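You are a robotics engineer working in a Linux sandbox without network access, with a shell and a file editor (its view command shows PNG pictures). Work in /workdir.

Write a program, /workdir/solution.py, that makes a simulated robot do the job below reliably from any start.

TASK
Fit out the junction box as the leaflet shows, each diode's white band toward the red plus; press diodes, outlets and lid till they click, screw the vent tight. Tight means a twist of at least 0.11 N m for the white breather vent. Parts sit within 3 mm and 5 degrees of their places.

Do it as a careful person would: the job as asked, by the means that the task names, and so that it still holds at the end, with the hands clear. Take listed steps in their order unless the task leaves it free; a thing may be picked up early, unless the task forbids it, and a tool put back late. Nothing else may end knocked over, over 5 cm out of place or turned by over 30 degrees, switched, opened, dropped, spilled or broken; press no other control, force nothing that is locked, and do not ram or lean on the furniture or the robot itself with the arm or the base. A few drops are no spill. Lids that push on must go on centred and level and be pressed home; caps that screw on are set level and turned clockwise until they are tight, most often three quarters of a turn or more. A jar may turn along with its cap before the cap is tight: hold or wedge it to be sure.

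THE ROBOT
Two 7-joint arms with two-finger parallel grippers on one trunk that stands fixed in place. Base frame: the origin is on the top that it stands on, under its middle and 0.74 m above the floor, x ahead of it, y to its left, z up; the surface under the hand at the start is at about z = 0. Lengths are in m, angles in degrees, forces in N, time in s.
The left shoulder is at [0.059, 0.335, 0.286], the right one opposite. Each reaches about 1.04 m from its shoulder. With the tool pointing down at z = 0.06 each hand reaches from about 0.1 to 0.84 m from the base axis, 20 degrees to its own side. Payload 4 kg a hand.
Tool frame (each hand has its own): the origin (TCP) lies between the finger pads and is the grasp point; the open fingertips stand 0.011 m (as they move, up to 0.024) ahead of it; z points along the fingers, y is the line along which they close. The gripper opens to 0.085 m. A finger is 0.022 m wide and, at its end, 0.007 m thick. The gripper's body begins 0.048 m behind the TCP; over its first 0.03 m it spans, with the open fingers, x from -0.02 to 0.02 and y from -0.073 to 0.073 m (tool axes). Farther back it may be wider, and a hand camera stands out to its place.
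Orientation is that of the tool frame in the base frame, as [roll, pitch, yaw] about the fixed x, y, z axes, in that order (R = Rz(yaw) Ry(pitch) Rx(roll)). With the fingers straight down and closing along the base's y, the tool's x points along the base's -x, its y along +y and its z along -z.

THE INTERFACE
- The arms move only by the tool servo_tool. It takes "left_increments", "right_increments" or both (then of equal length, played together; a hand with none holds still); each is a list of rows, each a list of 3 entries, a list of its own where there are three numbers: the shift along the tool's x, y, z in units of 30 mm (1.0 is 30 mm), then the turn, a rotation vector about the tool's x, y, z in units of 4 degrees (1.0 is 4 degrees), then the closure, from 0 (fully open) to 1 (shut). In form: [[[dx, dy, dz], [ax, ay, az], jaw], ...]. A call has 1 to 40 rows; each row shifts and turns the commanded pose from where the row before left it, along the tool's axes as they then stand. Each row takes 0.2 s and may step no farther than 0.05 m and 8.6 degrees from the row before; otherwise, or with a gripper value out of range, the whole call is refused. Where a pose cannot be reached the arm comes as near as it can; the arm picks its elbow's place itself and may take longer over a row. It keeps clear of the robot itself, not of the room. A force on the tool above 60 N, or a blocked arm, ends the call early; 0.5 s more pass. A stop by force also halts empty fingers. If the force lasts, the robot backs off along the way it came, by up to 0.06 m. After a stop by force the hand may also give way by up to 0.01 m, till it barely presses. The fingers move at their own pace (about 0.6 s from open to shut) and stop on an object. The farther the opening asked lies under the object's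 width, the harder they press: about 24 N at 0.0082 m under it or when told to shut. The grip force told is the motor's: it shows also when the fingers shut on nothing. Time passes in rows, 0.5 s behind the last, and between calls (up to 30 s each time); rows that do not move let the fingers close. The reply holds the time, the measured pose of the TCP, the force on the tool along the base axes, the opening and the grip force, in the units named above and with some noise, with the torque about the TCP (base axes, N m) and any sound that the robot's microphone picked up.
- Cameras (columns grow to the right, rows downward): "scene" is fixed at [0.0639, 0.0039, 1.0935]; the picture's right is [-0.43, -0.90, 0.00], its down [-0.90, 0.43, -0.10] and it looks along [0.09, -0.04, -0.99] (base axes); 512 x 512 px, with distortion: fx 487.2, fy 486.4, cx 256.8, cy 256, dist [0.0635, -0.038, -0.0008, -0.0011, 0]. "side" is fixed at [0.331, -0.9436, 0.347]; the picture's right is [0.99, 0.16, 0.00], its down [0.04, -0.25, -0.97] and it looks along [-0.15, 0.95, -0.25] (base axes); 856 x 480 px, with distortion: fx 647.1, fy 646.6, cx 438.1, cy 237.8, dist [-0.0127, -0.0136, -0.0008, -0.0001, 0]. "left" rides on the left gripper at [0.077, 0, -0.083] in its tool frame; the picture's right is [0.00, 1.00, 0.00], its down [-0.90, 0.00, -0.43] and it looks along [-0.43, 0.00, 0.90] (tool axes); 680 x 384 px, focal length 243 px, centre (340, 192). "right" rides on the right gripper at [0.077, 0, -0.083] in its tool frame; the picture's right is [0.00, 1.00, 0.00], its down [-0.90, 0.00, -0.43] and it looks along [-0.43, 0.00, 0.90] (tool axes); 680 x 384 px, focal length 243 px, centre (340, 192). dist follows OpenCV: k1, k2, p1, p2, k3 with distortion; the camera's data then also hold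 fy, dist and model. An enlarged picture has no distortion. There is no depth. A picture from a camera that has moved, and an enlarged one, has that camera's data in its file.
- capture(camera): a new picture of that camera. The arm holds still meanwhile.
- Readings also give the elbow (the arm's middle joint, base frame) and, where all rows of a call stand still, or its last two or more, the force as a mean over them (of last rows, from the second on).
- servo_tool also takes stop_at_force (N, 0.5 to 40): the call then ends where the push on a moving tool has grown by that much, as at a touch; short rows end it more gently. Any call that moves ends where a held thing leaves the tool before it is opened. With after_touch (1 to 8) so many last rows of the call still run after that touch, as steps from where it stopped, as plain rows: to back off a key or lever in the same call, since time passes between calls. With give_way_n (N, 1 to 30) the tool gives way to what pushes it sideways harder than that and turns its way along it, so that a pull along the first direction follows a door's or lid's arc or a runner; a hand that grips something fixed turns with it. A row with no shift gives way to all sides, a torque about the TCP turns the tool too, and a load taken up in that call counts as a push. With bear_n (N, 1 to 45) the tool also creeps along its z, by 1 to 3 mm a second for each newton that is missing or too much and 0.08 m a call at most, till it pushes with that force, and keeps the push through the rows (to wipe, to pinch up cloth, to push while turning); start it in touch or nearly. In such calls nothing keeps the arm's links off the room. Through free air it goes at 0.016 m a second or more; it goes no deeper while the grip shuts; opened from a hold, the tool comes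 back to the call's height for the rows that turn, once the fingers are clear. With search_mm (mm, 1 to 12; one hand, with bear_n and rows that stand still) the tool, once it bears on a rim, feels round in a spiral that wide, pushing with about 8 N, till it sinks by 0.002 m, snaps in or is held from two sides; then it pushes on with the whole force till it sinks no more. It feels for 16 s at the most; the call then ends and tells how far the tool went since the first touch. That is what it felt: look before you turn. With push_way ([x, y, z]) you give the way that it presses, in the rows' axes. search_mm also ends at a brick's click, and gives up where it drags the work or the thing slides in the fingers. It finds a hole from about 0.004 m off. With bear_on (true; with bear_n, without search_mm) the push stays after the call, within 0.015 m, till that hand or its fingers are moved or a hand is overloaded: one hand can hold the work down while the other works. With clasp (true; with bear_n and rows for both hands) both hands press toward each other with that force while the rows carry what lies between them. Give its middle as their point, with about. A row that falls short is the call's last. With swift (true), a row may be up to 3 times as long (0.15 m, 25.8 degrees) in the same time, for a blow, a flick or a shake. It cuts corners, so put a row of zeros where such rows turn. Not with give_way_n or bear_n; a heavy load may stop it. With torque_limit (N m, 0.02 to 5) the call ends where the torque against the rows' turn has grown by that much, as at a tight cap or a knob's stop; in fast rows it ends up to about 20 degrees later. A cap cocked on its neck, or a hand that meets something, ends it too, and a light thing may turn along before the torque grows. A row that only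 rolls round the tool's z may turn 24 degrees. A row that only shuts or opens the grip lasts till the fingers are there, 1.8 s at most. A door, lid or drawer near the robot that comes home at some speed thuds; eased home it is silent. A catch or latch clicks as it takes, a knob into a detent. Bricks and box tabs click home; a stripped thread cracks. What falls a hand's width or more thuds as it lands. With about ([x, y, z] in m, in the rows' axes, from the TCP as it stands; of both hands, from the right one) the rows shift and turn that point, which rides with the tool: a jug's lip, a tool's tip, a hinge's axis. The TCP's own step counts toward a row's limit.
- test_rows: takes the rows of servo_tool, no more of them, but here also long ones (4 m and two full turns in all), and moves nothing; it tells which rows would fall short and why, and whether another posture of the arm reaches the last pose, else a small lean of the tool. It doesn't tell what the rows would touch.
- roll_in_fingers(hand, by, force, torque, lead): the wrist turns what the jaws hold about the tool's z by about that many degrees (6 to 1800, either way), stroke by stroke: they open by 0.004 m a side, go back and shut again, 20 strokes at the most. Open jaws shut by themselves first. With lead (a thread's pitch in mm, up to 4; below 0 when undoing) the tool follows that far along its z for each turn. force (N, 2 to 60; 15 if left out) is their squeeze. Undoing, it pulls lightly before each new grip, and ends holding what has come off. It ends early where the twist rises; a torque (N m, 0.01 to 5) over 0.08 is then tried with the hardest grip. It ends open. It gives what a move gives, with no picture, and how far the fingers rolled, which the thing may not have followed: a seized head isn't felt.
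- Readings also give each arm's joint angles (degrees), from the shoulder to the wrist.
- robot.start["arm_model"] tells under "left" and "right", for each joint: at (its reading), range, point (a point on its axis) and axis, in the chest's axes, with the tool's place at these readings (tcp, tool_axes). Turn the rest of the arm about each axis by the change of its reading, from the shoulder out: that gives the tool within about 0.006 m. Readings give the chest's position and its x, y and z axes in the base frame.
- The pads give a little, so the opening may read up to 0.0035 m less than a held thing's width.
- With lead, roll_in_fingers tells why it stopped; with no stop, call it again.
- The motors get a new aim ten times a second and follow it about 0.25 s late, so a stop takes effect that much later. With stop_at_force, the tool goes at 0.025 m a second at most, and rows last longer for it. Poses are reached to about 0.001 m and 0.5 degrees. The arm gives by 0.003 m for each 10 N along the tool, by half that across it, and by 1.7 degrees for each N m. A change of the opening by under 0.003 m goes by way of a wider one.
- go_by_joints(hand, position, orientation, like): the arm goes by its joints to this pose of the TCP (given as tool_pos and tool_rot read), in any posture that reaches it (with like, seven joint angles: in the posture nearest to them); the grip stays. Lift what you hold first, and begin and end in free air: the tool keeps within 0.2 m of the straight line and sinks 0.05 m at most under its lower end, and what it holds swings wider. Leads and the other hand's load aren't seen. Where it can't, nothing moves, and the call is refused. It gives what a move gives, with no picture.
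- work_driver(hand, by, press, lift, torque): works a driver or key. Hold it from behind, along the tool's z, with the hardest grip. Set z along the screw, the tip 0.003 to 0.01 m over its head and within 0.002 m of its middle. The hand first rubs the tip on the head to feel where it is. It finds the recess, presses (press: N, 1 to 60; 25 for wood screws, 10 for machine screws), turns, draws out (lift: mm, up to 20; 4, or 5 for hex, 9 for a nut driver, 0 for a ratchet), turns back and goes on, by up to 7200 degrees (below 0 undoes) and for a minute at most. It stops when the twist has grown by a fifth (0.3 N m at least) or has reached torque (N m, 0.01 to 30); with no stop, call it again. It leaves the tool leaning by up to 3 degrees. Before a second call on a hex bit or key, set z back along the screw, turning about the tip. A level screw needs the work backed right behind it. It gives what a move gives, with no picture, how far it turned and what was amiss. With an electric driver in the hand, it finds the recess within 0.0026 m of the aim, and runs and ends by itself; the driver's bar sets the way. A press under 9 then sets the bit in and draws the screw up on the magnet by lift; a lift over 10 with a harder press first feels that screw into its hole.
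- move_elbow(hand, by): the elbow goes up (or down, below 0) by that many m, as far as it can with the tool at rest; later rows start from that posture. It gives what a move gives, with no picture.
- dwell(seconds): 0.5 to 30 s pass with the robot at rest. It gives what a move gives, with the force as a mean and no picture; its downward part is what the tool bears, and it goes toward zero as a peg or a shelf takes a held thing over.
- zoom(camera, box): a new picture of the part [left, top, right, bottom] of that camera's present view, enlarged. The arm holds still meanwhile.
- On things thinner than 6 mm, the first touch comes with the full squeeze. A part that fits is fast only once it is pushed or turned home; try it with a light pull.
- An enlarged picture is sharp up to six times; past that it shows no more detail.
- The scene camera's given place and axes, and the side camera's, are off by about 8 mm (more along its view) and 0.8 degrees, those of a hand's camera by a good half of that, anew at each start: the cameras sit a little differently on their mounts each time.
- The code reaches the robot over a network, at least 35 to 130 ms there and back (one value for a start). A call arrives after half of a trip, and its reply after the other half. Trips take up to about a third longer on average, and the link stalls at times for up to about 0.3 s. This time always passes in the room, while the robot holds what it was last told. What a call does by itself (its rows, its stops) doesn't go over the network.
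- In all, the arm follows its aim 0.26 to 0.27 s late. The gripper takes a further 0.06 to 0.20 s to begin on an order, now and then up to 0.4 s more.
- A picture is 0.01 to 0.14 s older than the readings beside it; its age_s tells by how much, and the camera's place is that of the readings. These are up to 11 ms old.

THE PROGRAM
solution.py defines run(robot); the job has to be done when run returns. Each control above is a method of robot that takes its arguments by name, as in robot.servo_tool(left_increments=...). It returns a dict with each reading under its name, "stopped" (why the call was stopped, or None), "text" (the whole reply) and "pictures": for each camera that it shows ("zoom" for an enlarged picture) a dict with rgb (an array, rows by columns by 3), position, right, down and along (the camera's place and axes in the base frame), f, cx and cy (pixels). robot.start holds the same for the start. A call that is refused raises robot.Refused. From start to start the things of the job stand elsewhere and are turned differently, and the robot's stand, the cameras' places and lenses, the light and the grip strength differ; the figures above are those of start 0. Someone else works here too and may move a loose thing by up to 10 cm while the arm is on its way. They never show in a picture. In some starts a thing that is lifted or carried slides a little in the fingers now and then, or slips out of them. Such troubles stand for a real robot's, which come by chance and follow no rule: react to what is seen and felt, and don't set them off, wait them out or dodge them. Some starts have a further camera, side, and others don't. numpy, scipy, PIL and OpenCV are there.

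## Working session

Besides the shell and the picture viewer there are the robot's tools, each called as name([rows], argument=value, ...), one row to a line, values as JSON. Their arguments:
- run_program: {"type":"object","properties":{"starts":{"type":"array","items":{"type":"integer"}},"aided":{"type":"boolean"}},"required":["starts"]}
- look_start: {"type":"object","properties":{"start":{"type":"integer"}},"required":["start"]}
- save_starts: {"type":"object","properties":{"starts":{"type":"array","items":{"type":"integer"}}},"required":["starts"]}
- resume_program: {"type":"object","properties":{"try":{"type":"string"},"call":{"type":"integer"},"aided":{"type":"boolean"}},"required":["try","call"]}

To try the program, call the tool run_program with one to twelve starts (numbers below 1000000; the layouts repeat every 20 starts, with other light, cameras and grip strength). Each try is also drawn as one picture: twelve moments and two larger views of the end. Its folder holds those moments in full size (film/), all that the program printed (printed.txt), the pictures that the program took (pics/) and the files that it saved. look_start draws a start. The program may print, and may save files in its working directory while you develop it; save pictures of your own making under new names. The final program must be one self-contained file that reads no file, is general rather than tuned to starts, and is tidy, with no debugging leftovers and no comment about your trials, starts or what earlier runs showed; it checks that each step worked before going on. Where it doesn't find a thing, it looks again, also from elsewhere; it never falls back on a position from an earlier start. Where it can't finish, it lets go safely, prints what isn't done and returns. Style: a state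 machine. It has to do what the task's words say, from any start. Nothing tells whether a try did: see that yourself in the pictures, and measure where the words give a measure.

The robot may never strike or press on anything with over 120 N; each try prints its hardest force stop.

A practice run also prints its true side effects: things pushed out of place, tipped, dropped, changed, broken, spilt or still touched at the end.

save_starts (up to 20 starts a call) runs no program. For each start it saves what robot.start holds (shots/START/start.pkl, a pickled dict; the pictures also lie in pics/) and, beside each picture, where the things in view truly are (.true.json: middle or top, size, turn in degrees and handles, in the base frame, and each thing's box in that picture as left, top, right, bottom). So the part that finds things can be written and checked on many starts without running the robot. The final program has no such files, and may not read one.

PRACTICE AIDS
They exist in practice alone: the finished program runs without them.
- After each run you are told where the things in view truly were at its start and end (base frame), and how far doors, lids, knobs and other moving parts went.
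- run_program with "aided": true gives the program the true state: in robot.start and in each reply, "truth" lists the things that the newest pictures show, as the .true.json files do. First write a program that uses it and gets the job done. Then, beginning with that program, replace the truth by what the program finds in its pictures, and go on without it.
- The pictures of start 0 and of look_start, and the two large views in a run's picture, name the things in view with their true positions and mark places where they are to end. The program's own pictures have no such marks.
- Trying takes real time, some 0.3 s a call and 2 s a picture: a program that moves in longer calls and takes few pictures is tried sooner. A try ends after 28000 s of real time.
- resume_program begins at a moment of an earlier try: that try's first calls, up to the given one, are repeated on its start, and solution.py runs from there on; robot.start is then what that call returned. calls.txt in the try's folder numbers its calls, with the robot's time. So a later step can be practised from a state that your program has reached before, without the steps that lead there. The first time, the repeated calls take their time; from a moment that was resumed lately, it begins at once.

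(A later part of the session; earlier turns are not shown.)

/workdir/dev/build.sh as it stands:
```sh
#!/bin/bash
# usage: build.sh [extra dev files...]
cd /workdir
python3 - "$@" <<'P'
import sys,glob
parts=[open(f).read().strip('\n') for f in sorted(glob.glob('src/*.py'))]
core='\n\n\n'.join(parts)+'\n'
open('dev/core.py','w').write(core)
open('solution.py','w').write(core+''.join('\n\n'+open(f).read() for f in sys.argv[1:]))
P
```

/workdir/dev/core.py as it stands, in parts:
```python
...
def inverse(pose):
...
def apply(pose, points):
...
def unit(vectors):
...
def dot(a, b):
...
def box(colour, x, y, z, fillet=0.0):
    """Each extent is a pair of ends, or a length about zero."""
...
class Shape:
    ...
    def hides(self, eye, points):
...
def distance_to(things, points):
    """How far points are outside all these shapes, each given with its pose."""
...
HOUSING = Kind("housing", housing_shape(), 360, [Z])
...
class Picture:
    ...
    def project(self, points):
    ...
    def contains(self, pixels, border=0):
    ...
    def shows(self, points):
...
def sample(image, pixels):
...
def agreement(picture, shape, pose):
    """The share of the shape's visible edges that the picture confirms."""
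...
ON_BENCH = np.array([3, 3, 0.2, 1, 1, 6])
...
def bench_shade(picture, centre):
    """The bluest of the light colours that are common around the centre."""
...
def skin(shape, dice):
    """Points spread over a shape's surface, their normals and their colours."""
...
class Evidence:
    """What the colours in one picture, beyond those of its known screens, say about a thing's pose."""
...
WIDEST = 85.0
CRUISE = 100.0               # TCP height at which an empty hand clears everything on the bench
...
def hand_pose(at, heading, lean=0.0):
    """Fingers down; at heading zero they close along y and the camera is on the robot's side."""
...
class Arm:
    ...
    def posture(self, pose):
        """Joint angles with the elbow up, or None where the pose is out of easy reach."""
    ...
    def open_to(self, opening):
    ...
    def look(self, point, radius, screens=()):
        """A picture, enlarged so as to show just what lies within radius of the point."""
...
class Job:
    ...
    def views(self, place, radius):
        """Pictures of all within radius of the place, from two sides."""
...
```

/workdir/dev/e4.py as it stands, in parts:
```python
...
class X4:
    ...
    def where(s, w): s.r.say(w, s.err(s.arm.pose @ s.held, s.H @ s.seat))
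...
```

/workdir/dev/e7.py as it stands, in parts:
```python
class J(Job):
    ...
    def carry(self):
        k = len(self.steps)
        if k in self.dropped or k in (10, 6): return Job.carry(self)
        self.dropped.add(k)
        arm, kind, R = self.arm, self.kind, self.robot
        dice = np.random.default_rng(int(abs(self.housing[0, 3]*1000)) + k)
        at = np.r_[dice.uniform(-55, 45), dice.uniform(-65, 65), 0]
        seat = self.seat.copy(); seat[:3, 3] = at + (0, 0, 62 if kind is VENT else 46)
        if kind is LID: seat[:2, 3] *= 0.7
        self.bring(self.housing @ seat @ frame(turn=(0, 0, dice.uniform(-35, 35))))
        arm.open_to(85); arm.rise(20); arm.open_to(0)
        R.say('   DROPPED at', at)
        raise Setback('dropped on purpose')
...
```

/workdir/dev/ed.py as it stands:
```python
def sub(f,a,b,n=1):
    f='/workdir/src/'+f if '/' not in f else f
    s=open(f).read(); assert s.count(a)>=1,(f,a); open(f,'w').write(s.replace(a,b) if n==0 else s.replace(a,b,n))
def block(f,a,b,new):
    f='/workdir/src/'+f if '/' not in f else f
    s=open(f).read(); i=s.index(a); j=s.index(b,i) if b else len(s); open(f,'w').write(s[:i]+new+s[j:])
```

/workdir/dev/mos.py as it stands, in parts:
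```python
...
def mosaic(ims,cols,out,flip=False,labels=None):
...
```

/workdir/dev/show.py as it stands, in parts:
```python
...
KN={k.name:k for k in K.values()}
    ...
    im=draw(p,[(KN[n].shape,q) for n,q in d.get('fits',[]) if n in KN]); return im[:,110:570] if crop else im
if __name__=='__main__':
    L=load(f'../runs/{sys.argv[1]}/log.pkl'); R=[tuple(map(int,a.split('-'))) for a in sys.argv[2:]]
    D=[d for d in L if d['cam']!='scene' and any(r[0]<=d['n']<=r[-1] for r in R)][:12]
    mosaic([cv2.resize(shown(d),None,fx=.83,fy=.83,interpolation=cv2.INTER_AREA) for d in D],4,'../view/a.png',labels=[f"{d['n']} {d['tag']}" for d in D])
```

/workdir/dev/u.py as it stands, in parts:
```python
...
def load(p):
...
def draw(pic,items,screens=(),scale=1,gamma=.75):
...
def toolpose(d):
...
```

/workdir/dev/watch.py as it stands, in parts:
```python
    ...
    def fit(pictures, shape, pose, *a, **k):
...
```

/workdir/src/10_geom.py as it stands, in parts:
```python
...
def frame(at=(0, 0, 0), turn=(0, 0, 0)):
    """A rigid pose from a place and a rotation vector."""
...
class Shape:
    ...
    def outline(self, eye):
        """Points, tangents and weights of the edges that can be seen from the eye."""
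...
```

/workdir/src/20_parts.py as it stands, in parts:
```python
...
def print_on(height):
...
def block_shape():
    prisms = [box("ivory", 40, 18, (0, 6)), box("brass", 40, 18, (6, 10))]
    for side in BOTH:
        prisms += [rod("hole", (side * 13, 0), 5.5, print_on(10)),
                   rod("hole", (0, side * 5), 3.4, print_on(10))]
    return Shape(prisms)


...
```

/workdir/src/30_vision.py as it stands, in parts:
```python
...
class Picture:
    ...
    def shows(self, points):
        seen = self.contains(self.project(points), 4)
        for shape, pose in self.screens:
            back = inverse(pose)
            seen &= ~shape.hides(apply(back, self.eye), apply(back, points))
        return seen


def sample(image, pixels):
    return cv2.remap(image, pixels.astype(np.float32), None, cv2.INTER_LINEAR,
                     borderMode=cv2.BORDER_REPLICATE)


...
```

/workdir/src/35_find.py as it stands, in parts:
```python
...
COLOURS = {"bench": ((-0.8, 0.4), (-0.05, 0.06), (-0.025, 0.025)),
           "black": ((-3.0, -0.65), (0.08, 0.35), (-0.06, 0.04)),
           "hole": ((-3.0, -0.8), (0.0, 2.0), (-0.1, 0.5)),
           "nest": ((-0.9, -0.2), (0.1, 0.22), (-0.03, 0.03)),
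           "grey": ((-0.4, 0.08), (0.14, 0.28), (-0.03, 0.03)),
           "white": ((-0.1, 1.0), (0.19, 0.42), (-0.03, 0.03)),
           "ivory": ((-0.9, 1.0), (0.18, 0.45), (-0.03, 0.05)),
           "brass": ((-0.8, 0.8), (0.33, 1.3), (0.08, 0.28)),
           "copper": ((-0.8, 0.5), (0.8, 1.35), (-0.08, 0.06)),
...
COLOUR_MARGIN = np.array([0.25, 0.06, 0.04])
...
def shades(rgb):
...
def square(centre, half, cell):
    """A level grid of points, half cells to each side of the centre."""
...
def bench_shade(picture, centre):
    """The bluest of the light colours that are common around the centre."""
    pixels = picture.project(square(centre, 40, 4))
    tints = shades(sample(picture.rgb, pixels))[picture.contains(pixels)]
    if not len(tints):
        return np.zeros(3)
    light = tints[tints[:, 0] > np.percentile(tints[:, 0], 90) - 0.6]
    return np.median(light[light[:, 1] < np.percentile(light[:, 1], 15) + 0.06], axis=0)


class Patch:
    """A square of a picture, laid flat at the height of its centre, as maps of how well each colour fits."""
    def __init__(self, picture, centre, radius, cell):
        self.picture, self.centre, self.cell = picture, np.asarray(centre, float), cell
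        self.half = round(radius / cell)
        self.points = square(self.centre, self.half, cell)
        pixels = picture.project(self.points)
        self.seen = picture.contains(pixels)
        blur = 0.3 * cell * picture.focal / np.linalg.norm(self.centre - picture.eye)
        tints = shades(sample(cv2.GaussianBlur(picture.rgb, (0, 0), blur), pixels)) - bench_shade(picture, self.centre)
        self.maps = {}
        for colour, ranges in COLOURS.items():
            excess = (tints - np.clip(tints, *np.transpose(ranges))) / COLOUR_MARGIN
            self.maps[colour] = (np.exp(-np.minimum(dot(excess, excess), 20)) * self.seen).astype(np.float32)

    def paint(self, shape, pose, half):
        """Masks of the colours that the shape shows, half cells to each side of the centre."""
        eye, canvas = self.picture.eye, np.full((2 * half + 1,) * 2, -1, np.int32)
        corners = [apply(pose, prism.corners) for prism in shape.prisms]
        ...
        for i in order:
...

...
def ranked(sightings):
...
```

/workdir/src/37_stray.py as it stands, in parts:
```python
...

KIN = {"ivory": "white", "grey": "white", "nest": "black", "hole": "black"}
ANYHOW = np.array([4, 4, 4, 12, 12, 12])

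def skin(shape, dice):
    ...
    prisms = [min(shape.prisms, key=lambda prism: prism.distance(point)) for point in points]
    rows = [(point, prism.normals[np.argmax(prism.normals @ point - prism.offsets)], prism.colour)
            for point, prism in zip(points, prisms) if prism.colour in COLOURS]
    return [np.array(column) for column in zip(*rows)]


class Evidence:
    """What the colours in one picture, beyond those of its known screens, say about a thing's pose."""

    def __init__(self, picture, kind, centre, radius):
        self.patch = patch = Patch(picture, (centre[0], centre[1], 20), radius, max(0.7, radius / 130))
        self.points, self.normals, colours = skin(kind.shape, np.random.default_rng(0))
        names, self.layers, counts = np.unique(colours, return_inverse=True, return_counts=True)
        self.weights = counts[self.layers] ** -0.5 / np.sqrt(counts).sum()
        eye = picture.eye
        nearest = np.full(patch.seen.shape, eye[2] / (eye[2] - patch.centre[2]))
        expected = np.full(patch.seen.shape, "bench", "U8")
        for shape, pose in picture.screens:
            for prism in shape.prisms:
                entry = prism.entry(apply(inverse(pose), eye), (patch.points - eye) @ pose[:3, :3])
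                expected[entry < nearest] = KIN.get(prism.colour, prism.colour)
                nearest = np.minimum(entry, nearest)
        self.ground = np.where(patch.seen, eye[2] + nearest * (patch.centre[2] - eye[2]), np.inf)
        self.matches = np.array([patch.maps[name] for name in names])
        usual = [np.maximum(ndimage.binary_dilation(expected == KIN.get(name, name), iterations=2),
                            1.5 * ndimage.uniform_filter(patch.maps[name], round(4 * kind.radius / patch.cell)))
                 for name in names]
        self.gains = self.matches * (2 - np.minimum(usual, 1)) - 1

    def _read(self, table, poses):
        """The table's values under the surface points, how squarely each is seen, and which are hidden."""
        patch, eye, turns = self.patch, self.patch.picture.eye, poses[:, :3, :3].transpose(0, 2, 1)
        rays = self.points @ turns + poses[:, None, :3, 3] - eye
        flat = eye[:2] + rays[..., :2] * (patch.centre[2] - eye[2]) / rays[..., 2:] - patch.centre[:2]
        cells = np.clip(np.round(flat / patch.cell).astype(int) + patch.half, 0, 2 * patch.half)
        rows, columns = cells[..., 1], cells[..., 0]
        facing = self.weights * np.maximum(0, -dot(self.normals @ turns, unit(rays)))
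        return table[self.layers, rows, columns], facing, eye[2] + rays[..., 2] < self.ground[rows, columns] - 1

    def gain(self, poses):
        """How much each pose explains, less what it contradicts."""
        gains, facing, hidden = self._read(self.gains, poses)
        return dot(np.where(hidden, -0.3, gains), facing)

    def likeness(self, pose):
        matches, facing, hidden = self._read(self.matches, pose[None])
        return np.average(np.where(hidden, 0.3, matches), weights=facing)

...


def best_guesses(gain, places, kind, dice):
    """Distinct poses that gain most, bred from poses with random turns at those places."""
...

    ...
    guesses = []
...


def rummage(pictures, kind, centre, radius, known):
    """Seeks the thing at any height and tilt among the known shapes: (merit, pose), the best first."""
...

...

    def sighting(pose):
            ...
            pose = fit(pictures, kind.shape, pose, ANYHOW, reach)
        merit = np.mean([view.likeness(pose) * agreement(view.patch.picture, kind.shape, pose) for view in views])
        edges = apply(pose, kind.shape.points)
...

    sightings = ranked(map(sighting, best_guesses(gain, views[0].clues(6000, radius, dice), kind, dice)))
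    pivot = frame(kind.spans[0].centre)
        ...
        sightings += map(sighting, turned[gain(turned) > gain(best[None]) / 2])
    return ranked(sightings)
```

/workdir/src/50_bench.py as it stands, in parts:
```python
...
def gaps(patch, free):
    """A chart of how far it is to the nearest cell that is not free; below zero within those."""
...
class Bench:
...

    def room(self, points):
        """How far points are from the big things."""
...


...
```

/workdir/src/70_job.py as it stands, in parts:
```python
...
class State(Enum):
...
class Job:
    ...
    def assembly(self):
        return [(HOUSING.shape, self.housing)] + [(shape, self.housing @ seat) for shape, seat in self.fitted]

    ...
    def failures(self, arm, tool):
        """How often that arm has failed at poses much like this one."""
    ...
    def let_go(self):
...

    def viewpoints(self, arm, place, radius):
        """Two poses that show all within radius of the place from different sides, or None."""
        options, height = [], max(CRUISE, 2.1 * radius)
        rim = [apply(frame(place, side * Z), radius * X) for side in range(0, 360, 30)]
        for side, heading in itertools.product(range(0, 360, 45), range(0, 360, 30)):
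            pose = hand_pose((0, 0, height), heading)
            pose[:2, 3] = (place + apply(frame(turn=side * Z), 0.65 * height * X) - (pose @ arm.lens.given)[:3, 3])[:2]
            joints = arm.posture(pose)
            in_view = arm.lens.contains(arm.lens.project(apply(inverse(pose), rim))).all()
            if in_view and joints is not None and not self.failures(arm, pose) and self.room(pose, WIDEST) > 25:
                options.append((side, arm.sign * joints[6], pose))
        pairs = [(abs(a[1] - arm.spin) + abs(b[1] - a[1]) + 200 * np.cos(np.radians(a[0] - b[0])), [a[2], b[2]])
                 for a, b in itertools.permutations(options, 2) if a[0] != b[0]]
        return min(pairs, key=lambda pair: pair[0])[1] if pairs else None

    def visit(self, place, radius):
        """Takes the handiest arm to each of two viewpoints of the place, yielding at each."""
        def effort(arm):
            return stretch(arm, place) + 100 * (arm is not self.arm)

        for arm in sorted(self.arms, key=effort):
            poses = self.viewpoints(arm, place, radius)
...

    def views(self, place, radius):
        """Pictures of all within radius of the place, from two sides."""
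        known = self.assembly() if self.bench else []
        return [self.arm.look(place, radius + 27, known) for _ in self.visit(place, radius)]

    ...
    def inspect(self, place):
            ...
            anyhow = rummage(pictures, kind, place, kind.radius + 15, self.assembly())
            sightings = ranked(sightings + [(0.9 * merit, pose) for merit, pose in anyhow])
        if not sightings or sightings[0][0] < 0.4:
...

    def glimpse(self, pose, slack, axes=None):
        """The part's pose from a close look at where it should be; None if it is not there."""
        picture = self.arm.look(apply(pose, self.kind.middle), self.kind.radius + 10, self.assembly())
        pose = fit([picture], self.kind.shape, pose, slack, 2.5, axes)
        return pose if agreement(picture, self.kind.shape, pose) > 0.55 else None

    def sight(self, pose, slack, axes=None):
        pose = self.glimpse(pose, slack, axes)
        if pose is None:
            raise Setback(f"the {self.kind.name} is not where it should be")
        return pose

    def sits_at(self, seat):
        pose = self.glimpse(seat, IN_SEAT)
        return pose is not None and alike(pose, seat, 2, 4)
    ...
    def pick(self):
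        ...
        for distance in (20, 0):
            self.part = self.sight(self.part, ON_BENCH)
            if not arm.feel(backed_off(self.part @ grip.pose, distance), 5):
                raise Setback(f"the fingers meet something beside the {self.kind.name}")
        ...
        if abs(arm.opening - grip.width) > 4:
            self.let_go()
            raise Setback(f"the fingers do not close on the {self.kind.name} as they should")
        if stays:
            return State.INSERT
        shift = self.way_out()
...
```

```bash
cd /workdir/dev && cat > mkcases.py <<'P'
"""collect rummage cases from runs -> cases_X.pkl"""
import sys,glob,pickle,numpy as np, core as C
TN={'terminal block':'terminal block','diode':'bypass diode','red outlet':'red cable','blue outlet':'blue cable','lid':'finned lid','vent':'breather'}
out=[]
for f in sorted(glob.glob(f'../runs/{sys.argv[1]}_*/log.pkl')):
    run=f.split('/')[2]; L=pickle.load(open(f,'rb')); S=pickle.load(open(f.replace('log','snaps'),'rb'))
    R=[d for d in L if 'rum' in d]; seen={}; groups=[]
    for d in R:
        if groups and np.allclose(groups[-1][-1]['rum'][1],d['rum'][1]) and groups[-1][-1]['rum'][2]==d['rum'][2] and d['n']-groups[-1][-1]['n']<=4 and len(groups[-1])<int(sys.argv[2]): groups[-1].append(d)
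        else: groups.append([d])
    for G in groups:
        name,c,r,res=G[0]['rum']; s=S[max(k for k in S if k<G[0]['n'])]
        fitted=[C.apply(s['housing']@q,k.middle) for (k,_),q in zip(C.STEPS,s['seats'])]
        T=[(np.array(t['centre'])*1000,t.get('tilt',0)) for t in G[-1]['truth'] if TN[name] in t['name']]
        T=[t for t in T if all(np.linalg.norm(t[0]-m)>4 for m in fitted)]
        near=[t for t in T if np.linalg.norm((t[0]-c)[:2])<r*(1 if r==90 else .6)]
        key=(name,r,tuple(tuple(np.round(t[0]/2)) for t in near)) if near else (name,r,tuple(np.round(c[:2]/150)))
        seen[key]=seen.get(key,0)+1
        if seen[key]<=(2 if near else 1): out.append(dict(run=run,G=G,s=s,name=name,c=c,r=r,T=T,near=near))
pickle.dump(out,open(f'cases_{sys.argv[1]}.pkl','wb')); print(len(out),sum(bool(o['near']) for o in out))
P
python3 mkcases.py 019 2
cat > t9.py <<'P'
from show import *
import time,glob,multiprocessing as mp
def setup(o):
    s=o['s']; known=[(C.HOUSING.shape,s['housing'])]+[(k.shape,s['housing']@q) for (k,_),q in zip(C.STEPS,s['seats'])]; P=[]
    for d in o['G']:
        d=dict(d); d['rgb']=cv2.imdecode(d['rgb'],1)[:,:,::-1].copy(); p=pic(d)
        m,g,_=s['arms'][d['cam']=='right']; p.mount=m; p.given=toolpose(d)@g; p.screens+=known; P.append(p)
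    return P,known,KN[o['name']]
def one(o):
    P,known,kind=setup(o); t=time.process_time(); S=C.rummage(P,kind,o['c'],o['r'],known); t=time.process_time()-t
    def ok(q): return any(np.linalg.norm(C.apply(q,kind.middle)-c)<3.5 and abs(np.degrees(np.arccos(np.clip(q[2,2],-1,1)))-tl)<12 for c,tl in o['T'])
    good=[m for m,q in S if ok(q)]; bad=[m for m,q in S if not ok(q)]
    return dict(id=f"{o['run'].replace('start','')}:{o['G'][-1]['n']}",name=o['name'],r=round(o['r']),near=len(o['near']),good=round(max(good+[0]),2),bad=round(max(bad+[0]),2),t=round(t),S=S[:1],G=[q for m,q in S if ok(q)][:1])
def cases(): return [o for f in sorted(glob.glob('cases_*.pkl')) for o in pickle.load(open(f,'rb'))]
def cid(o): return f"{o['run'].replace('start','')}:{o['G'][-1]['n']}"
if __name__=='__main__':
    O=[o for o in cases() if not sys.argv[1:] or any(a==cid(o) or a in o['name'] or a==o['run'][:3] for a in sys.argv[1:])]
    with mp.Pool(2) as pool: R=pool.map(one,O,1)
    pickle.dump(R,open('t9.pkl','wb'))
    pos=[r for r in R if r['near']]; neg=[r for r in R if not r['near']]
    print('POS',len(pos),'right',sum(r['good']>r['bad'] for r in pos),' '.join(f"{r['good']:.2f}" for r in pos if r['good']>r['bad']))
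    W=[r for r in pos if r['good']<=r['bad'] or r['good']<.4]
    for r in W: print('  miss',r['id'],r['name'],r['r'],r['good'],r['bad'])
    print('NEG',len(neg),sorted([(float(r['bad']),r['id']) for r in neg])[::-1][:8],'t',np.mean([r['t'] for r in R]))
    ims=[];lab=[]
    for r in (R if len(R)<=8 else W+sorted(neg,key=lambda r:-r['bad']))[:8]:
        P,known,kind=setup(O[[x['id'] for x in R].index(r['id'])])
        for p in P[:2]: ims.append(cv2.resize(draw(p,[(kind.shape,q) for m,q in r['S']])[:,110:570],None,fx=.83,fy=.83,interpolation=cv2.INTER_AREA)); lab.append(r['id'])
    mosaic(ims,4,'../view/a.png',labels=lab)
P
cat > /tmp/e.py <<'P'
from ed import *
sub('35_find.py','''    pixels = picture.project(square(centre, 40, 4))
    tints = shades(sample(picture.rgb, pixels))[picture.contains(pixels)]
''','''    points = square(centre * (1, 1, 0), 40, 4)
    tints = shades(sample(picture.rgb, picture.project(points)))[picture.shows(points)]
''')
block('37_stray.py','        usual = [','    def _read(','''        usual = 1.5 * ndimage.uniform_filter(self.matches, round(4 * kind.radius / patch.cell), axes=(1, 2))
        for colour in np.unique(expected[patch.seen]):
            region = (expected == colour) & patch.seen
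            shares = np.maximum(2 * self.matches[:, region].mean(axis=1), names == colour)
            usual = np.maximum(usual, shares[:, None, None] * ndimage.binary_dilation(region, iterations=2))
        self.gains = self.matches * (2 - np.minimum(usual, 1)) - 1

''')
sub('37_stray.py','KIN.get(prism.colour, prism.colour)','prism.colour')
sub('37_stray.py','''KIN = {"ivory": "white", "grey": "white", "nest": "black", "hole": "black"}
''','')
P
PYTHONPATH=/workdir/dev python3 /tmp/e.py && ./build.sh && python3 -c "import scipy; print(scipy.__version__)" && time OMP_NUM_THREADS=1 python3 t9.py
```

```text
72 35
1.16.1
POS 35 right 19 0.62 0.63 0.60 0.59 0.64 0.72 0.71 0.69 0.72 0.71 0.66 0.64 0.65 0.63 0.65 0.64 0.68 0.79 0.62
  miss 019_1:91 terminal block 90 0 0
  miss 019_1:211 terminal block 90 0 0
  miss 019_11:70 terminal block 90 0.0 0.33
  miss 019_11:222 terminal block 90 0 0.09
  miss 019_13:188 terminal block 90 0.72 0.77
  miss 019_13:194 terminal block 37 0 0
  miss 019_13:208 terminal block 37 0 0
  miss 019_3:190 terminal block 37 0 0.13
  miss 019_3:263 terminal block 90 0 0.12
  miss 019_3:326 terminal block 90 0 0.2
  miss 019_4:69 terminal block 90 0.5 0.52
  miss 019_4:75 terminal block 37 0 0.26
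  miss 019_4:184 terminal block 90 0 0.81
  miss 019_4:190 terminal block 37 0 0
  miss 019_6:311 terminal block 90 0 0.18
  miss 019_6:772 terminal block 37 0 0.13
NEG 37 [(0.57, '019_11:155'), (0.47, '019_1:335'), (0.46, '019_3:386'), (0.44, '019_13:291'), (0.43, '019_6:778'), (0.43, '019_6:71'), (0.43, '019_3:281'), (0.43, '019_11:377')] t 6.069444444444445
real	3m42.860s
user	6m41.748s
sys	0m35.896s
```

```bash
cd /workdir/dev && cat > t10.py <<'P'
from t9 import *
O={cid(o):o for o in cases()}; ims=[];lab=[]
for a in sys.argv[1:]:
    o=O[a]; P,known,kind=setup(o)
    for p in P[:2]:
        e=C.Evidence(p,kind,o['c'],o['r']+kind.radius+15); pa=e.patch
        im=C.sample(p.rgb,p.project(pa.points))[:,:,::-1].astype(np.uint8)
        g=np.zeros_like(im)
        for i in range(min(3,len(e.gains))): g[...,2-i]=np.clip((e.gains[i]+1)*127,0,255)
        ims+=[cv2.resize(x,(380,380)) for x in (im,g)]; lab+=[a,str(C.bench_shade(p,pa.centre).round(2))]
mosaic(ims,4,'../view/a.png',labels=lab)
P
python3 t10.py 019_3:190 019_4:75 019_1:91
```

```text
(no output)
```

View /workdir/view/a.png

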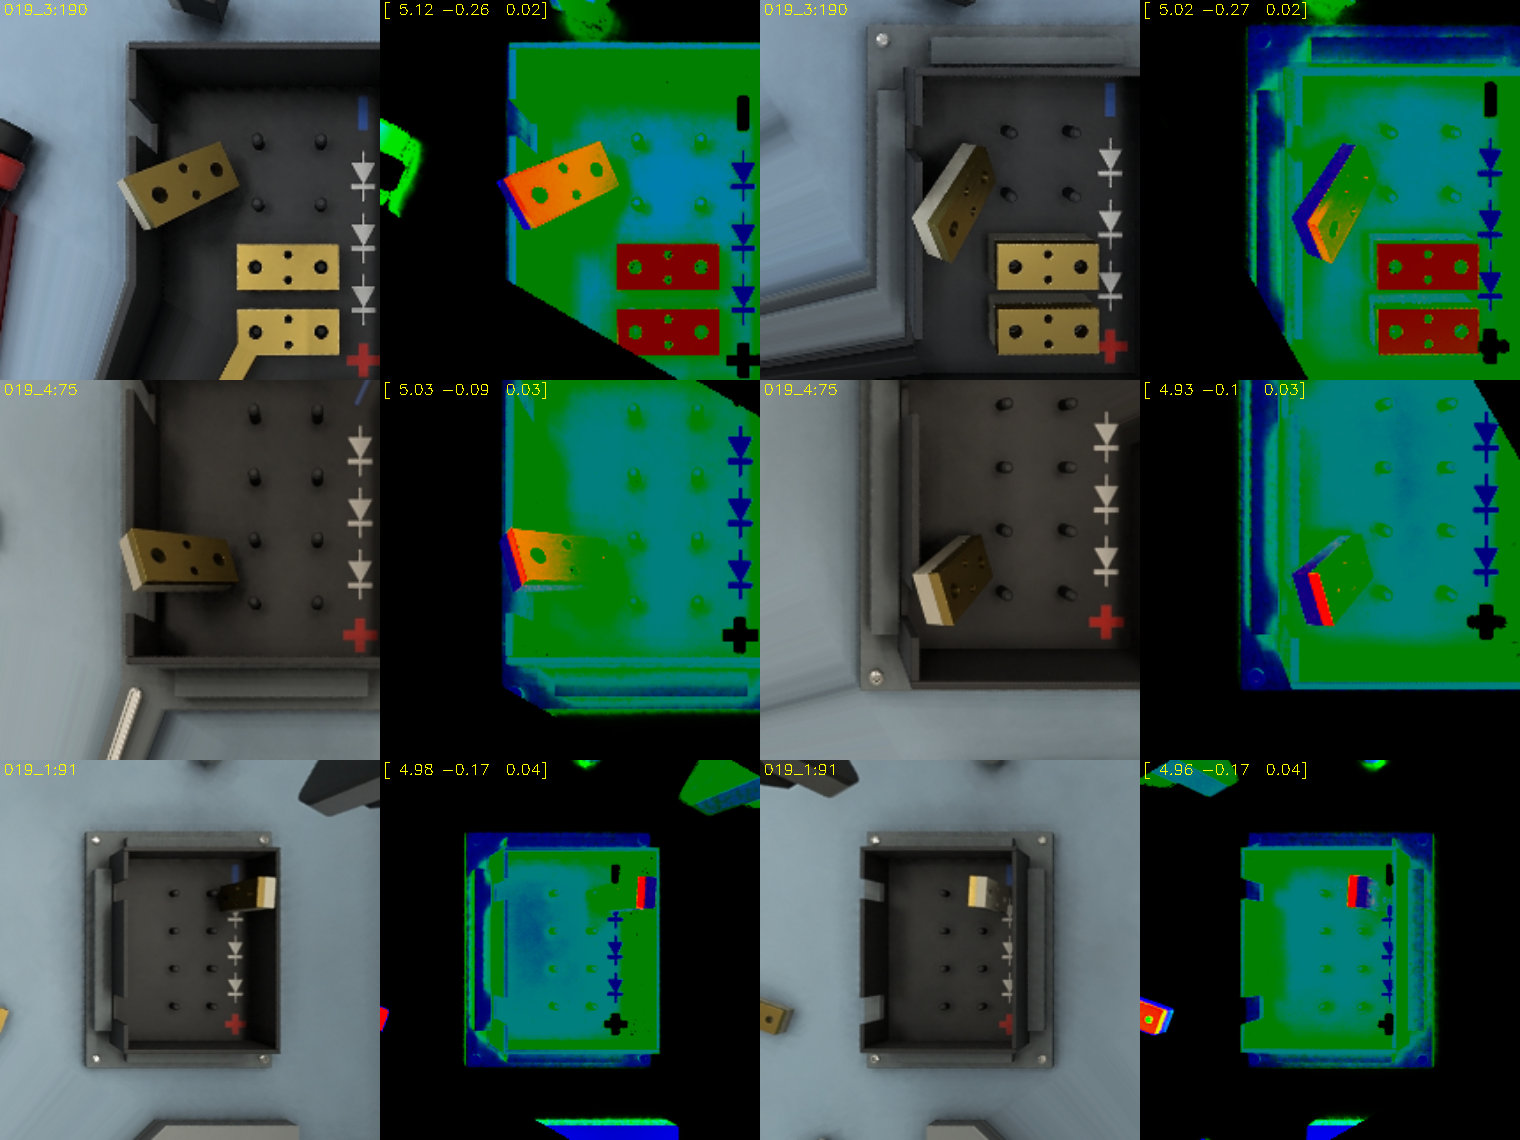

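```bash
cd /workdir/dev && cat > t11.py <<'P'
from t9 import *
import collections
O=cases(); R={r['id']:r for r in pickle.load(open('t9.pkl','rb'))}
poses=[(cid(o).split(':')[0],o['name'],q) for o in O if cid(o) in R for q in R[cid(o)]['G']]
D=collections.defaultdict(list)
for o in O:
    kind=KN[o['name']]
    Q=[next((q for run,n,q in poses if run==cid(o).split(':')[0] and n==o['name'] and np.linalg.norm(C.apply(q,kind.middle)-c)<2.5),None) for c,t in o['near']]
    for q in [q for q in Q if q is not None]:
        P,known,kind=setup(o); pts,nrm,col=C.skin(kind.shape,np.random.default_rng(0))
        inner=np.linalg.norm(pts[:,None]-kind.shape.points[kind.shape.sharp],axis=-1).min(1)>1.2
        for p in P:
            W=C.apply(q,pts); N=nrm@q[:3,:3].T
            k=inner&p.shows(W)&(C.dot(N,C.unit(p.eye-W))>.3)&~kind.shape.hides(C.apply(C.inverse(q),p.eye),pts)
            t=C.shades(C.sample(p.rgb,p.project(W)[None])[0])-C.bench_shade(p,q[:3,3])
            for c,n,v in zip(col[k],N[k,2],t[k]): D[(str(c),int(np.digitize(n,[.25,.55,.85])))].append(v)
for k in sorted(D): print(k,len(D[k]),np.percentile(D[k],[3,50,97],axis=0).T.round(2).tolist())
P
python3 t11.py
```

```text
('brass', 0) 67 [[-2.16, -1.18, -0.26], [0.31, 0.93, 1.48], [-0.06, 0.17, 0.32]]
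('brass', 1) 34 [[-1.77, -1.52, -0.99], [0.78, 1.05, 1.87], [0.09, 0.24, 0.45]]
('brass', 2) 360 [[-1.58, -0.86, -0.41], [0.71, 1.05, 1.22], [0.11, 0.21, 0.24]]
('brass', 3) 1414 [[-0.98, -0.19, 0.32], [0.38, 1.05, 1.11], [0.1, 0.22, 0.25]]
('hole', 2) 16 [[-2.93, -2.1, -1.01], [0.13, 0.84, 1.27], [-0.11, 0.12, 0.27]]
('hole', 3) 64 [[-2.35, -1.2, 0.15], [0.22, 0.69, 1.36], [-0.07, 0.08, 0.31]]
('ivory', 0) 114 [[-1.63, -0.84, -0.2], [0.26, 0.37, 1.01], [0.0, 0.03, 0.21]]
('ivory', 1) 84 [[-0.56, -0.36, -0.05], [0.34, 0.37, 0.51], [0.0, 0.02, 0.04]]
('ivory', 2) 54 [[-1.05, 0.03, 0.14], [0.3, 0.34, 0.36], [0.0, 0.01, 0.02]]
('ivory', 3) 64 [[0.17, 0.26, 0.34], [0.35, 0.37, 0.39], [0.0, 0.01, 0.02]]
```

```bash
cd /workdir/dev && cat > /tmp/e.py <<'P'
from ed import *
block('35_find.py','        tints = shades(sample(cv2.Gauss','    def paint(','''        self.tints = shades(sample(cv2.GaussianBlur(picture.rgb, (0, 0), blur), pixels))
        self.tints -= bench_shade(picture, self.centre)
        self.maps = {colour: self.match(colour) for colour in COLOURS}

    def match(self, colour, shade=0.0):
        """A map of how well the colour fits, if it may be darker by shade."""
        low, high = np.transpose(COLOURS[colour])
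        excess = (self.tints - np.clip(self.tints, low - shade * X, high)) / COLOUR_MARGIN
        return (np.exp(-np.minimum(dot(excess, excess), 20)) * self.seen).astype(np.float32)

''')
sub('35_find.py','''           "brass":''','''           "cream": ((0.05, 1.0), (0.32, 0.45), (-0.01, 0.04)),
           "brass":''')
sub('20_parts.py','''    prisms = [box("ivory", 40, 18, (0, 6)), box("brass", 40, 18, (6, 10))]
''','''    prisms = [box("cream", 39.9, 17.9, print_on(-0.02)), box("ivory", 40, 18, (0, 6)), box("brass", 40, 18, (6, 10))]
''')
sub('37_stray.py','ANYHOW =','''SLOPES, SHADES = (0.55, 0.85), (1.6, 0.8, 0.0)    # the less a face looks up, the darker it may be
ANYHOW =''')
block('37_stray.py','class Evidence','def best_guesses','''class Evidence:
    """What the colours in one picture, beyond those of its known screens, say about a thing's pose."""

    def __init__(self, picture, kind, centre, radius):
        self.patch = patch = Patch(picture, (centre[0], centre[1], 20), radius, max(0.7, radius / 130))
        self.points, self.normals, colours = skin(kind.shape, np.random.default_rng(0))
        names, self.layers, counts = np.unique(colours, return_inverse=True, return_counts=True)
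        self.weights = counts[self.layers] ** -0.5 / np.sqrt(counts).sum()
        eye = picture.eye
        nearest = np.full(patch.seen.shape, eye[2] / (eye[2] - patch.centre[2]))
        expected = np.full(patch.seen.shape, "bench", "U8")
        for shape, pose in picture.screens:
            for prism in shape.prisms:
                entry = prism.entry(apply(inverse(pose), eye), (patch.points - eye) @ pose[:3, :3])
                expected[entry < nearest] = prism.colour
                nearest = np.minimum(entry, nearest)
        self.ground = np.where(patch.seen, eye[2] + nearest * (patch.centre[2] - eye[2]), np.inf)
        self.matches = np.array([[patch.match(name, shade) for name in names] for shade in SHADES])
        usual = np.max([np.maximum(patch.maps[colour], 0.6 * patch.match(colour, SHADES[0]))
                        * ndimage.binary_dilation(expected == colour, iterations=2)
                        for colour in np.unique(expected) if colour in COLOURS], axis=0)
        size = round(4 * kind.radius / patch.cell)
        widespread = 2 * ndimage.uniform_filter(self.matches * (1 - usual), (1, 1, size, size))
        self.news = self.matches * (1 - np.clip(widespread, usual, 1))
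        self.gains = self.matches + self.news - 1

    def _read(self, table, poses):
        """The table's values under the surface points, how squarely each is seen, and which are hidden."""
        patch, eye, turns = self.patch, self.patch.picture.eye, poses[:, :3, :3].transpose(0, 2, 1)
        rays, normals = self.points @ turns + poses[:, None, :3, 3] - eye, self.normals @ turns
        flat = eye[:2] + rays[..., :2] * (patch.centre[2] - eye[2]) / rays[..., 2:] - patch.centre[:2]
        cells = np.clip(np.round(flat / patch.cell).astype(int) + patch.half, 0, 2 * patch.half)
        rows, columns = cells[..., 1], cells[..., 0]
        return (table[np.digitize(normals[..., 2], SLOPES), self.layers, rows, columns],
                self.weights * np.maximum(0, -dot(normals, unit(rays))),
                eye[2] + rays[..., 2] < self.ground[rows, columns] - 1)

    def gain(self, poses):
        """How much each pose explains, less what it contradicts."""
        gains, facing, hidden = self._read(self.gains, poses)
        return dot(np.where(hidden, -0.1, gains), facing)

    def share(self, table, pose):
        """The table's mean over the surface that is seen."""
        values, facing, hidden = self._read(table, pose[None])
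        return np.average(values * ~hidden, weights=facing * np.where(hidden, 0.3, 1))

    def clues(self, count, radius, dice):
        """Random points on the lines of sight to where the thing's colours stand out."""
        patch, eye = self.patch, self.patch.picture.eye
        odds = self.news[1] ** 2 * (np.linalg.norm(patch.points - patch.centre, axis=-1) < radius)
        odds = (odds / (odds.sum(axis=(1, 2), keepdims=True) + 20)).sum(axis=0, dtype=float).ravel() + 1e-12
        rays = dice.choice(patch.points.reshape(-1, 3), count, p=odds / odds.sum()) - eye
        return eye + rays * (dice.uniform(4, 62, (count, 1)) - eye[2]) / rays[:, 2:]


''')
sub('37_stray.py','''prism.offsets)], prism.colour)
            for point, prism in zip(points, prisms) if prism.colour in COLOURS]''','''prism.offsets)],
             prism.colour.replace("ivory", "cream"))
            for point, prism in zip(points, prisms) if prism.colour not in ("steel", "hole")]''')
block('37_stray.py','        merit = np.mean([view.likeness','    sightings = ranked(map','''        merit = np.mean([view.share(view.matches, pose) * agreement(picture, kind.shape, pose)
                         for view, picture in zip(views, pictures)])
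        novelty = np.mean([view.share(view.news, pose) for view in views])
        edges = apply(pose, kind.shape.points)
        afloat = min(edges[:, 2].min(), distance_to(known, edges).min())
        sunk = np.mean(distance_to(known, apply(pose, views[0].points)) < -1)
        return merit * min(1, novelty / 0.15) * np.interp(afloat, (1, 5), (1, 0.8)) * (1 - sunk), pose

''')
P
PYTHONPATH=/workdir/dev python3 /tmp/e.py && ./build.sh && sed -i 's/len(e.gains)/len(e.gains[1])/; s/e.gains\[i\]/e.gains[1][i]/' t10.py && time OMP_NUM_THREADS=1 python3 t9.py
```

```text
POS 35 right 32 0.67 0.67 0.58 0.70 0.65 0.79 0.58 0.63 0.66 0.66 0.90 0.92 0.84 0.91 0.74 0.78 0.83 0.87 0.76 0.68 0.70 0.65 0.65 0.64 0.64 0.63 0.63 0.72 0.85 0.61 0.68 0.76
  miss 019_1:68 terminal block 37 0.57 0.61
  miss 019_13:188 terminal block 90 0.64 0.78
  miss 019_4:184 terminal block 90 0.74 0.84
NEG 37 [(0.66, '019_11:155'), (0.45, '019_6:71'), (0.44, '019_1:335'), (0.42, '019_3:281'), (0.39, '019_11:228'), (0.31, '019_6:354'), (0.27, '019_6:488'), (0.25, '019_6:328')] t 5.236111111111111
real	3m16.097s
user	5m57.080s
sys	0m25.740s
```

View /workdir/view/a.png

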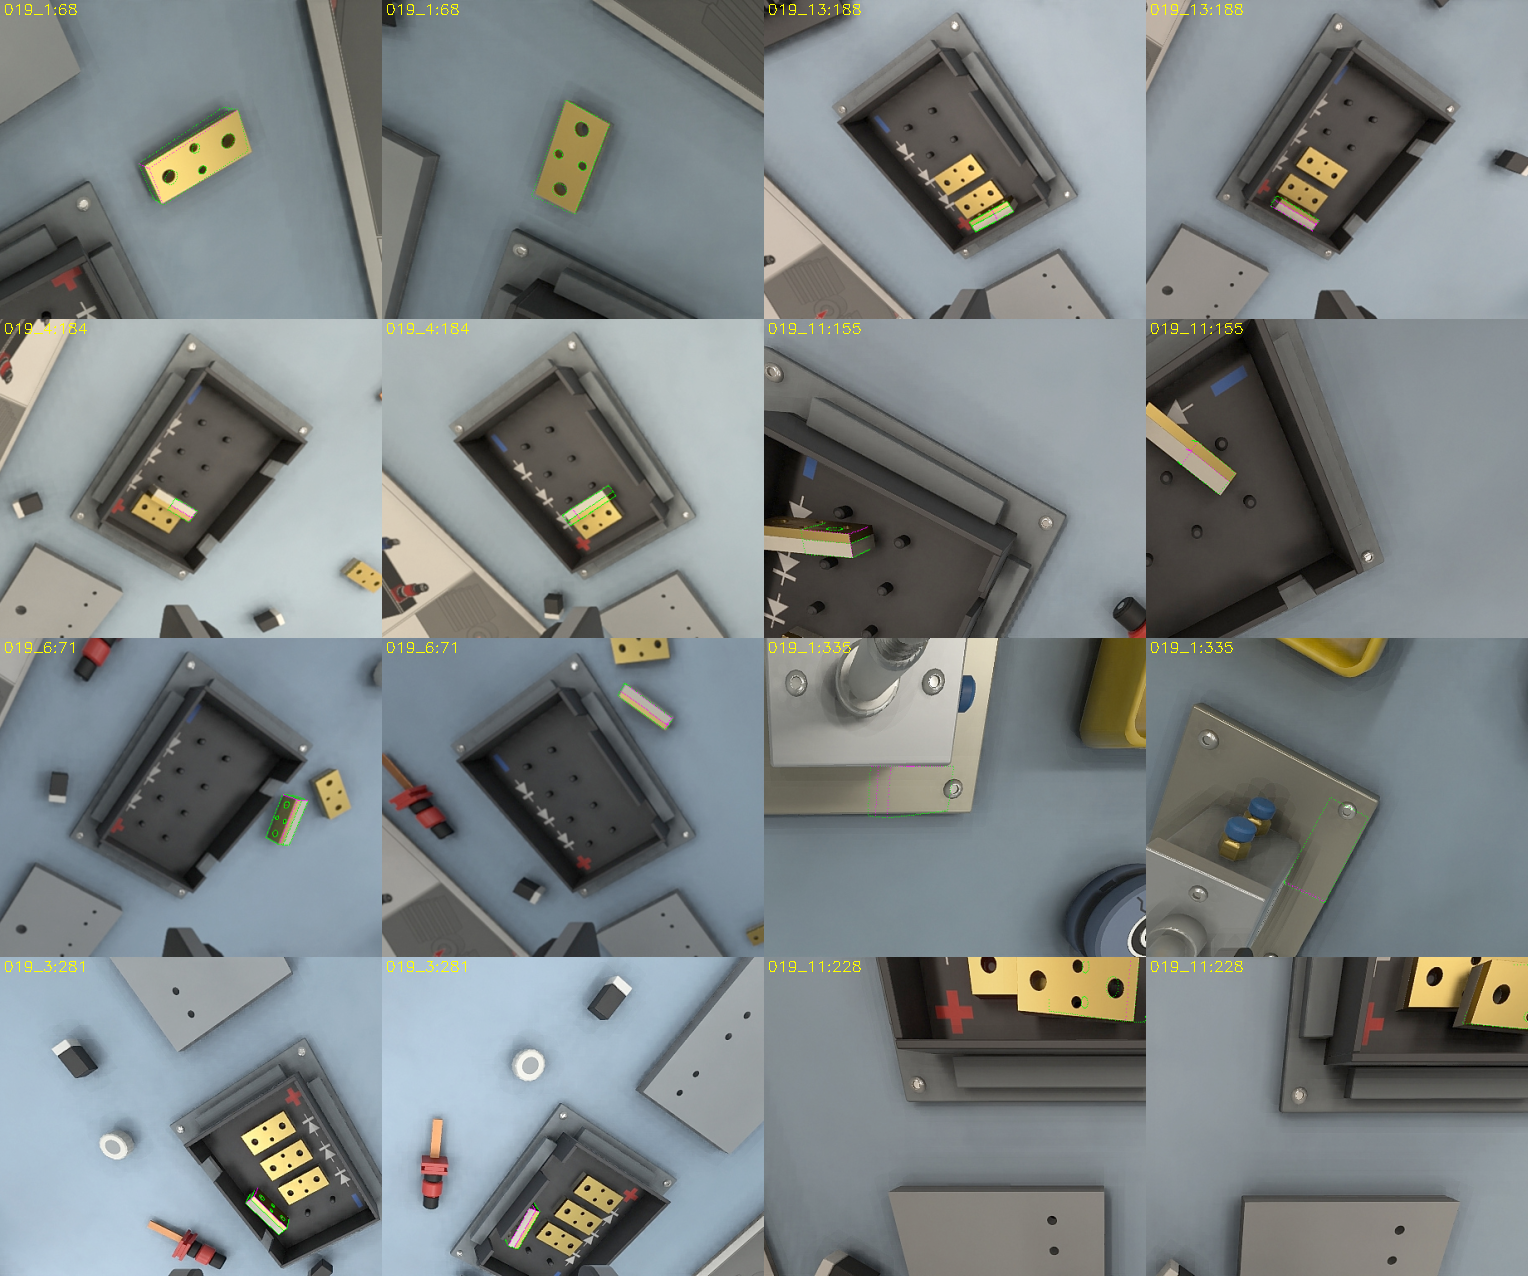

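```bash
cd /workdir/dev && cat > /tmp/e.py <<'P'
from ed import *
sub('37_stray.py','''    return ranked(sightings)
''','''    gains = [max(0.01, gain(pose[None])[0]) for _, pose in sightings]
    return ranked((merit * (explained / max(gains)) ** 0.7, pose) for (merit, pose), explained in zip(sightings, gains))
''')
sub('50_bench.py','''    def room(self, points):''','''    def occupy(self, place, radius):
        away = np.linalg.norm((self.gaps.patch.points - place)[..., :2], axis=-1)
        self.gaps.values = np.minimum(self.gaps.values, away - radius)

    def room(self, points):''')
J='70_job.py'
sub(J,'''        self.let_go()
        return State.FIND
''','''        self.let_go()
        self.bench.occupy(self.last_seen, self.kind.radius)
        return State.FIND
''')
block(J,'    def viewpoints(','    def visit(','''    def viewpoints(self, arm, place, radius):
        """Two poses that show all within radius of the place from different sides, or None."""
        options, height = [], max(CRUISE, 2.1 * radius)
        ring = np.array([frame(turn=side * Z)[:3, 0] for side in range(0, 360, 30)])
        for side, heading in itertools.product(ring, range(0, 360, 30)):
            pose = hand_pose((0, 0, height), heading)
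            pose[:2, 3] = (place + 0.65 * height * side - apply(pose, arm.lens.eye))[:2]
            joints = arm.posture(pose)
            in_view = arm.lens.contains(arm.lens.project(apply(inverse(pose), place + radius * ring))).all()
            if in_view and joints is not None and not self.failures(arm, pose) and self.room(pose, WIDEST) > 25:
                hidden = hidden_by(self.assembly(), apply(pose, arm.lens.eye), place + 8 * ring).mean()
                options.append((pose, side, arm.sign * joints[6], hidden))
        pairs = []
        for first, second in itertools.permutations(options, 2):
            poses, sides, spins, hidden = zip(first, second)
            if dot(*sides) < 0.8:
                turning = abs(spins[0] - arm.spin) + abs(spins[1] - spins[0])
                pairs.append((turning + 200 * dot(*sides) + 600 * sum(hidden), poses))
        return min(pairs, key=lambda pair: pair[0])[1] if pairs else None

''')
sub(J,'''        return [(HOUSING.shape, self.housing)] + [''','''        """The housing and the fitted parts with their poses, once the housing's is known well."""
        if self.bench is None:
            return []
        return [(HOUSING.shape, self.housing)] + [''')
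sub(J,'''        known = self.assembly() if self.bench else []
        return [self.arm.look(place, radius + 27, known)''','''        return [self.arm.look(place, radius + 27, self.assembly())''')
open('/workdir/src/10_geom.py','a').write('''

def hidden_by(things, eye, points):
    hidden = np.zeros(points.shape[:-1], bool)
    for shape, pose in things:
        back = inverse(pose)
        hidden |= shape.hides(apply(back, eye), apply(back, points))
    return hidden
''')
block('30_vision.py','        seen = self.contains(self.project(points), 4)','def sample(','''        return self.contains(self.project(points), 4) & ~hidden_by(self.screens, self.eye, points)


''')
block(J,'    def glimpse(','    def sight(','''    def glimpse(self, pose, slack, axes=None):
        """The part's pose from a close look at where it should be; None if it is not there."""
        picture = self.arm.look(apply(pose, self.kind.middle), self.kind.radius + 10, self.assembly())
        pose = fit([picture], self.kind.shape, pose, slack, 2.5, axes)
        return pose if agreement(picture, self.kind.shape, pose) > 0.55 else None

    def follow(self):
        """Measures the lying part anew from where the hand is, unless the box is in the way."""
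        eye = apply(self.arm.pose, self.arm.lens.eye)
        edges = apply(self.part, self.kind.shape.outline(apply(inverse(self.part), eye))[0])
        if hidden_by(self.assembly(), eye, edges).mean() < 0.35:
            self.part = self.sight(self.part, ON_BENCH)

''')
sub(J,'''            self.part = self.sight(self.part, ON_BENCH)
            if not arm.feel''','''            self.follow()
            if not arm.feel''')
sub(J,'''        self.part = self.sight(self.part, ON_BENCH)
        arm.open_to(0)''','''        self.follow()
        arm.open_to(0)''')
sub(J,'ranked(sightings + [(0.9 * merit, pose) for merit, pose in anyhow])','ranked(sightings + [(0.85 * merit, pose) for merit, pose in anyhow])')
sub('/workdir/dev/e7.py',"if k in self.dropped or k in (10, 6):","if k in self.dropped or k > (9, 7, 5, 4, 3, 2, 1)[int(abs(self.robot.start['left_tool_pos'][0])*1e4) % 7]:")
P
PYTHONPATH=/workdir/dev python3 /tmp/e.py && ./build.sh dev/trace.py dev/watch.py dev/e7.py && grep -B6 "finds no way" ../runs/019_start1/trace.txt | cut -c1-330; time OMP_NUM_THREADS=1 python3 t9.py; python3 - <<'P'
import pickle,glob
for s in range(20):
    try: d=pickle.load(open(f'/workdir/shots/{s}/start.pkl','rb')); print(s,(9, 7, 5, 4, 3, 2, 1)[int(abs(d['left_tool_pos'][0])*1e4) % 7],end='; ')
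    except Exception as e: pass
P
```

```text
 #437 819.5  l  [190.2, 652.5, 228.9] F [0.7, -0.9, 0.4] M [0.06, -0.05, 0.0] w 85.2 0.1 left_mean force: [-0.13, 0.54, 0.11] | right_mean force: [-0.27, 0.16, 0.03]
 #447 left hand would fall short: row 23 (row 23: the arm would meet the robot's body; short by 0.022 m and 1.0 degrees; another posture of the arm reaches the last pose) [-52.6, 10.8, 18.2, 110.4, -3.6, 59.7, 114.7] [-25.5, 13.0, 51.3, 111.6, -11.6, 60.6, 124.1]
 #448 831.0  l  [190.3, 652.4, 228.9] F [-0.2, -0.1, 0.5] M [0.01, -0.04, -0.03] w 85.2 0.0 left_mean force: [0.08, 0.08, -0.11] | right_mean force: [0.13, -0.1, -0.11]
 #449 832.0  l  [190.3, 652.4, 228.9] F [-0.5, -0.1, 0.1] M [0.02, 0.02, -0.02] w 85.2 0.1 
 #450 832.9 move_elbow l {'by': 0.3} [190.3, 652.4, 228.9] F [0.1, -0.2, -0.8] M [-0.01, -0.03, 0.0] w 85.2 0.1 left hand out of reach, approached as far as the arm can: row 1
 #451 left hand would fall short: row 23 (row 23: the arm would meet the robot's body; short by 0.022 m and 1.0 degrees; another posture of the arm reaches the last pose) [-52.6, 10.8, 18.2, 110.4, -3.6, 59.7, 114.7] [-25.5, 13.0, 51.3, 111.6, -11.6, 60.6, 124.1]
!! SETBACK the arm finds no way to a pose
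POS 35 right 32 0.64 0.65 0.58 0.70 0.65 0.79 0.58 0.63 0.66 0.66 0.89 0.92 0.84 0.91 0.74 0.78 0.82 0.86 0.76 0.68 0.70 0.65 0.64 0.64 0.64 0.62 0.63 0.72 0.85 0.59 0.68 0.76
  miss 019_1:68 terminal block 37 0.57 0.57
  miss 019_13:188 terminal block 90 0.5 0.76
  miss 019_4:184 terminal block 90 0.64 0.76
NEG 37 [(0.66, '019_11:155'), (0.44, '019_1:335'), (0.39, '019_11:228'), (0.34, '019_6:71'), (0.27, '019_6:354'), (0.27, '019_3:281'), (0.23, '019_6:488'), (0.22, '019_6:328')] t 6.152777777777778
0 1; 1 2; 2 5; 3 9; 4 7; 5 2; 6 2; 7 2; 8 4; 9 2; 10 9; 11 7; 12 2; 13 2; 14 2; 15 7; 16 7; 17 2; 18 9; 19 4; 
real	3m46.769s
user	6m50.868s
sys	0m31.421s
```

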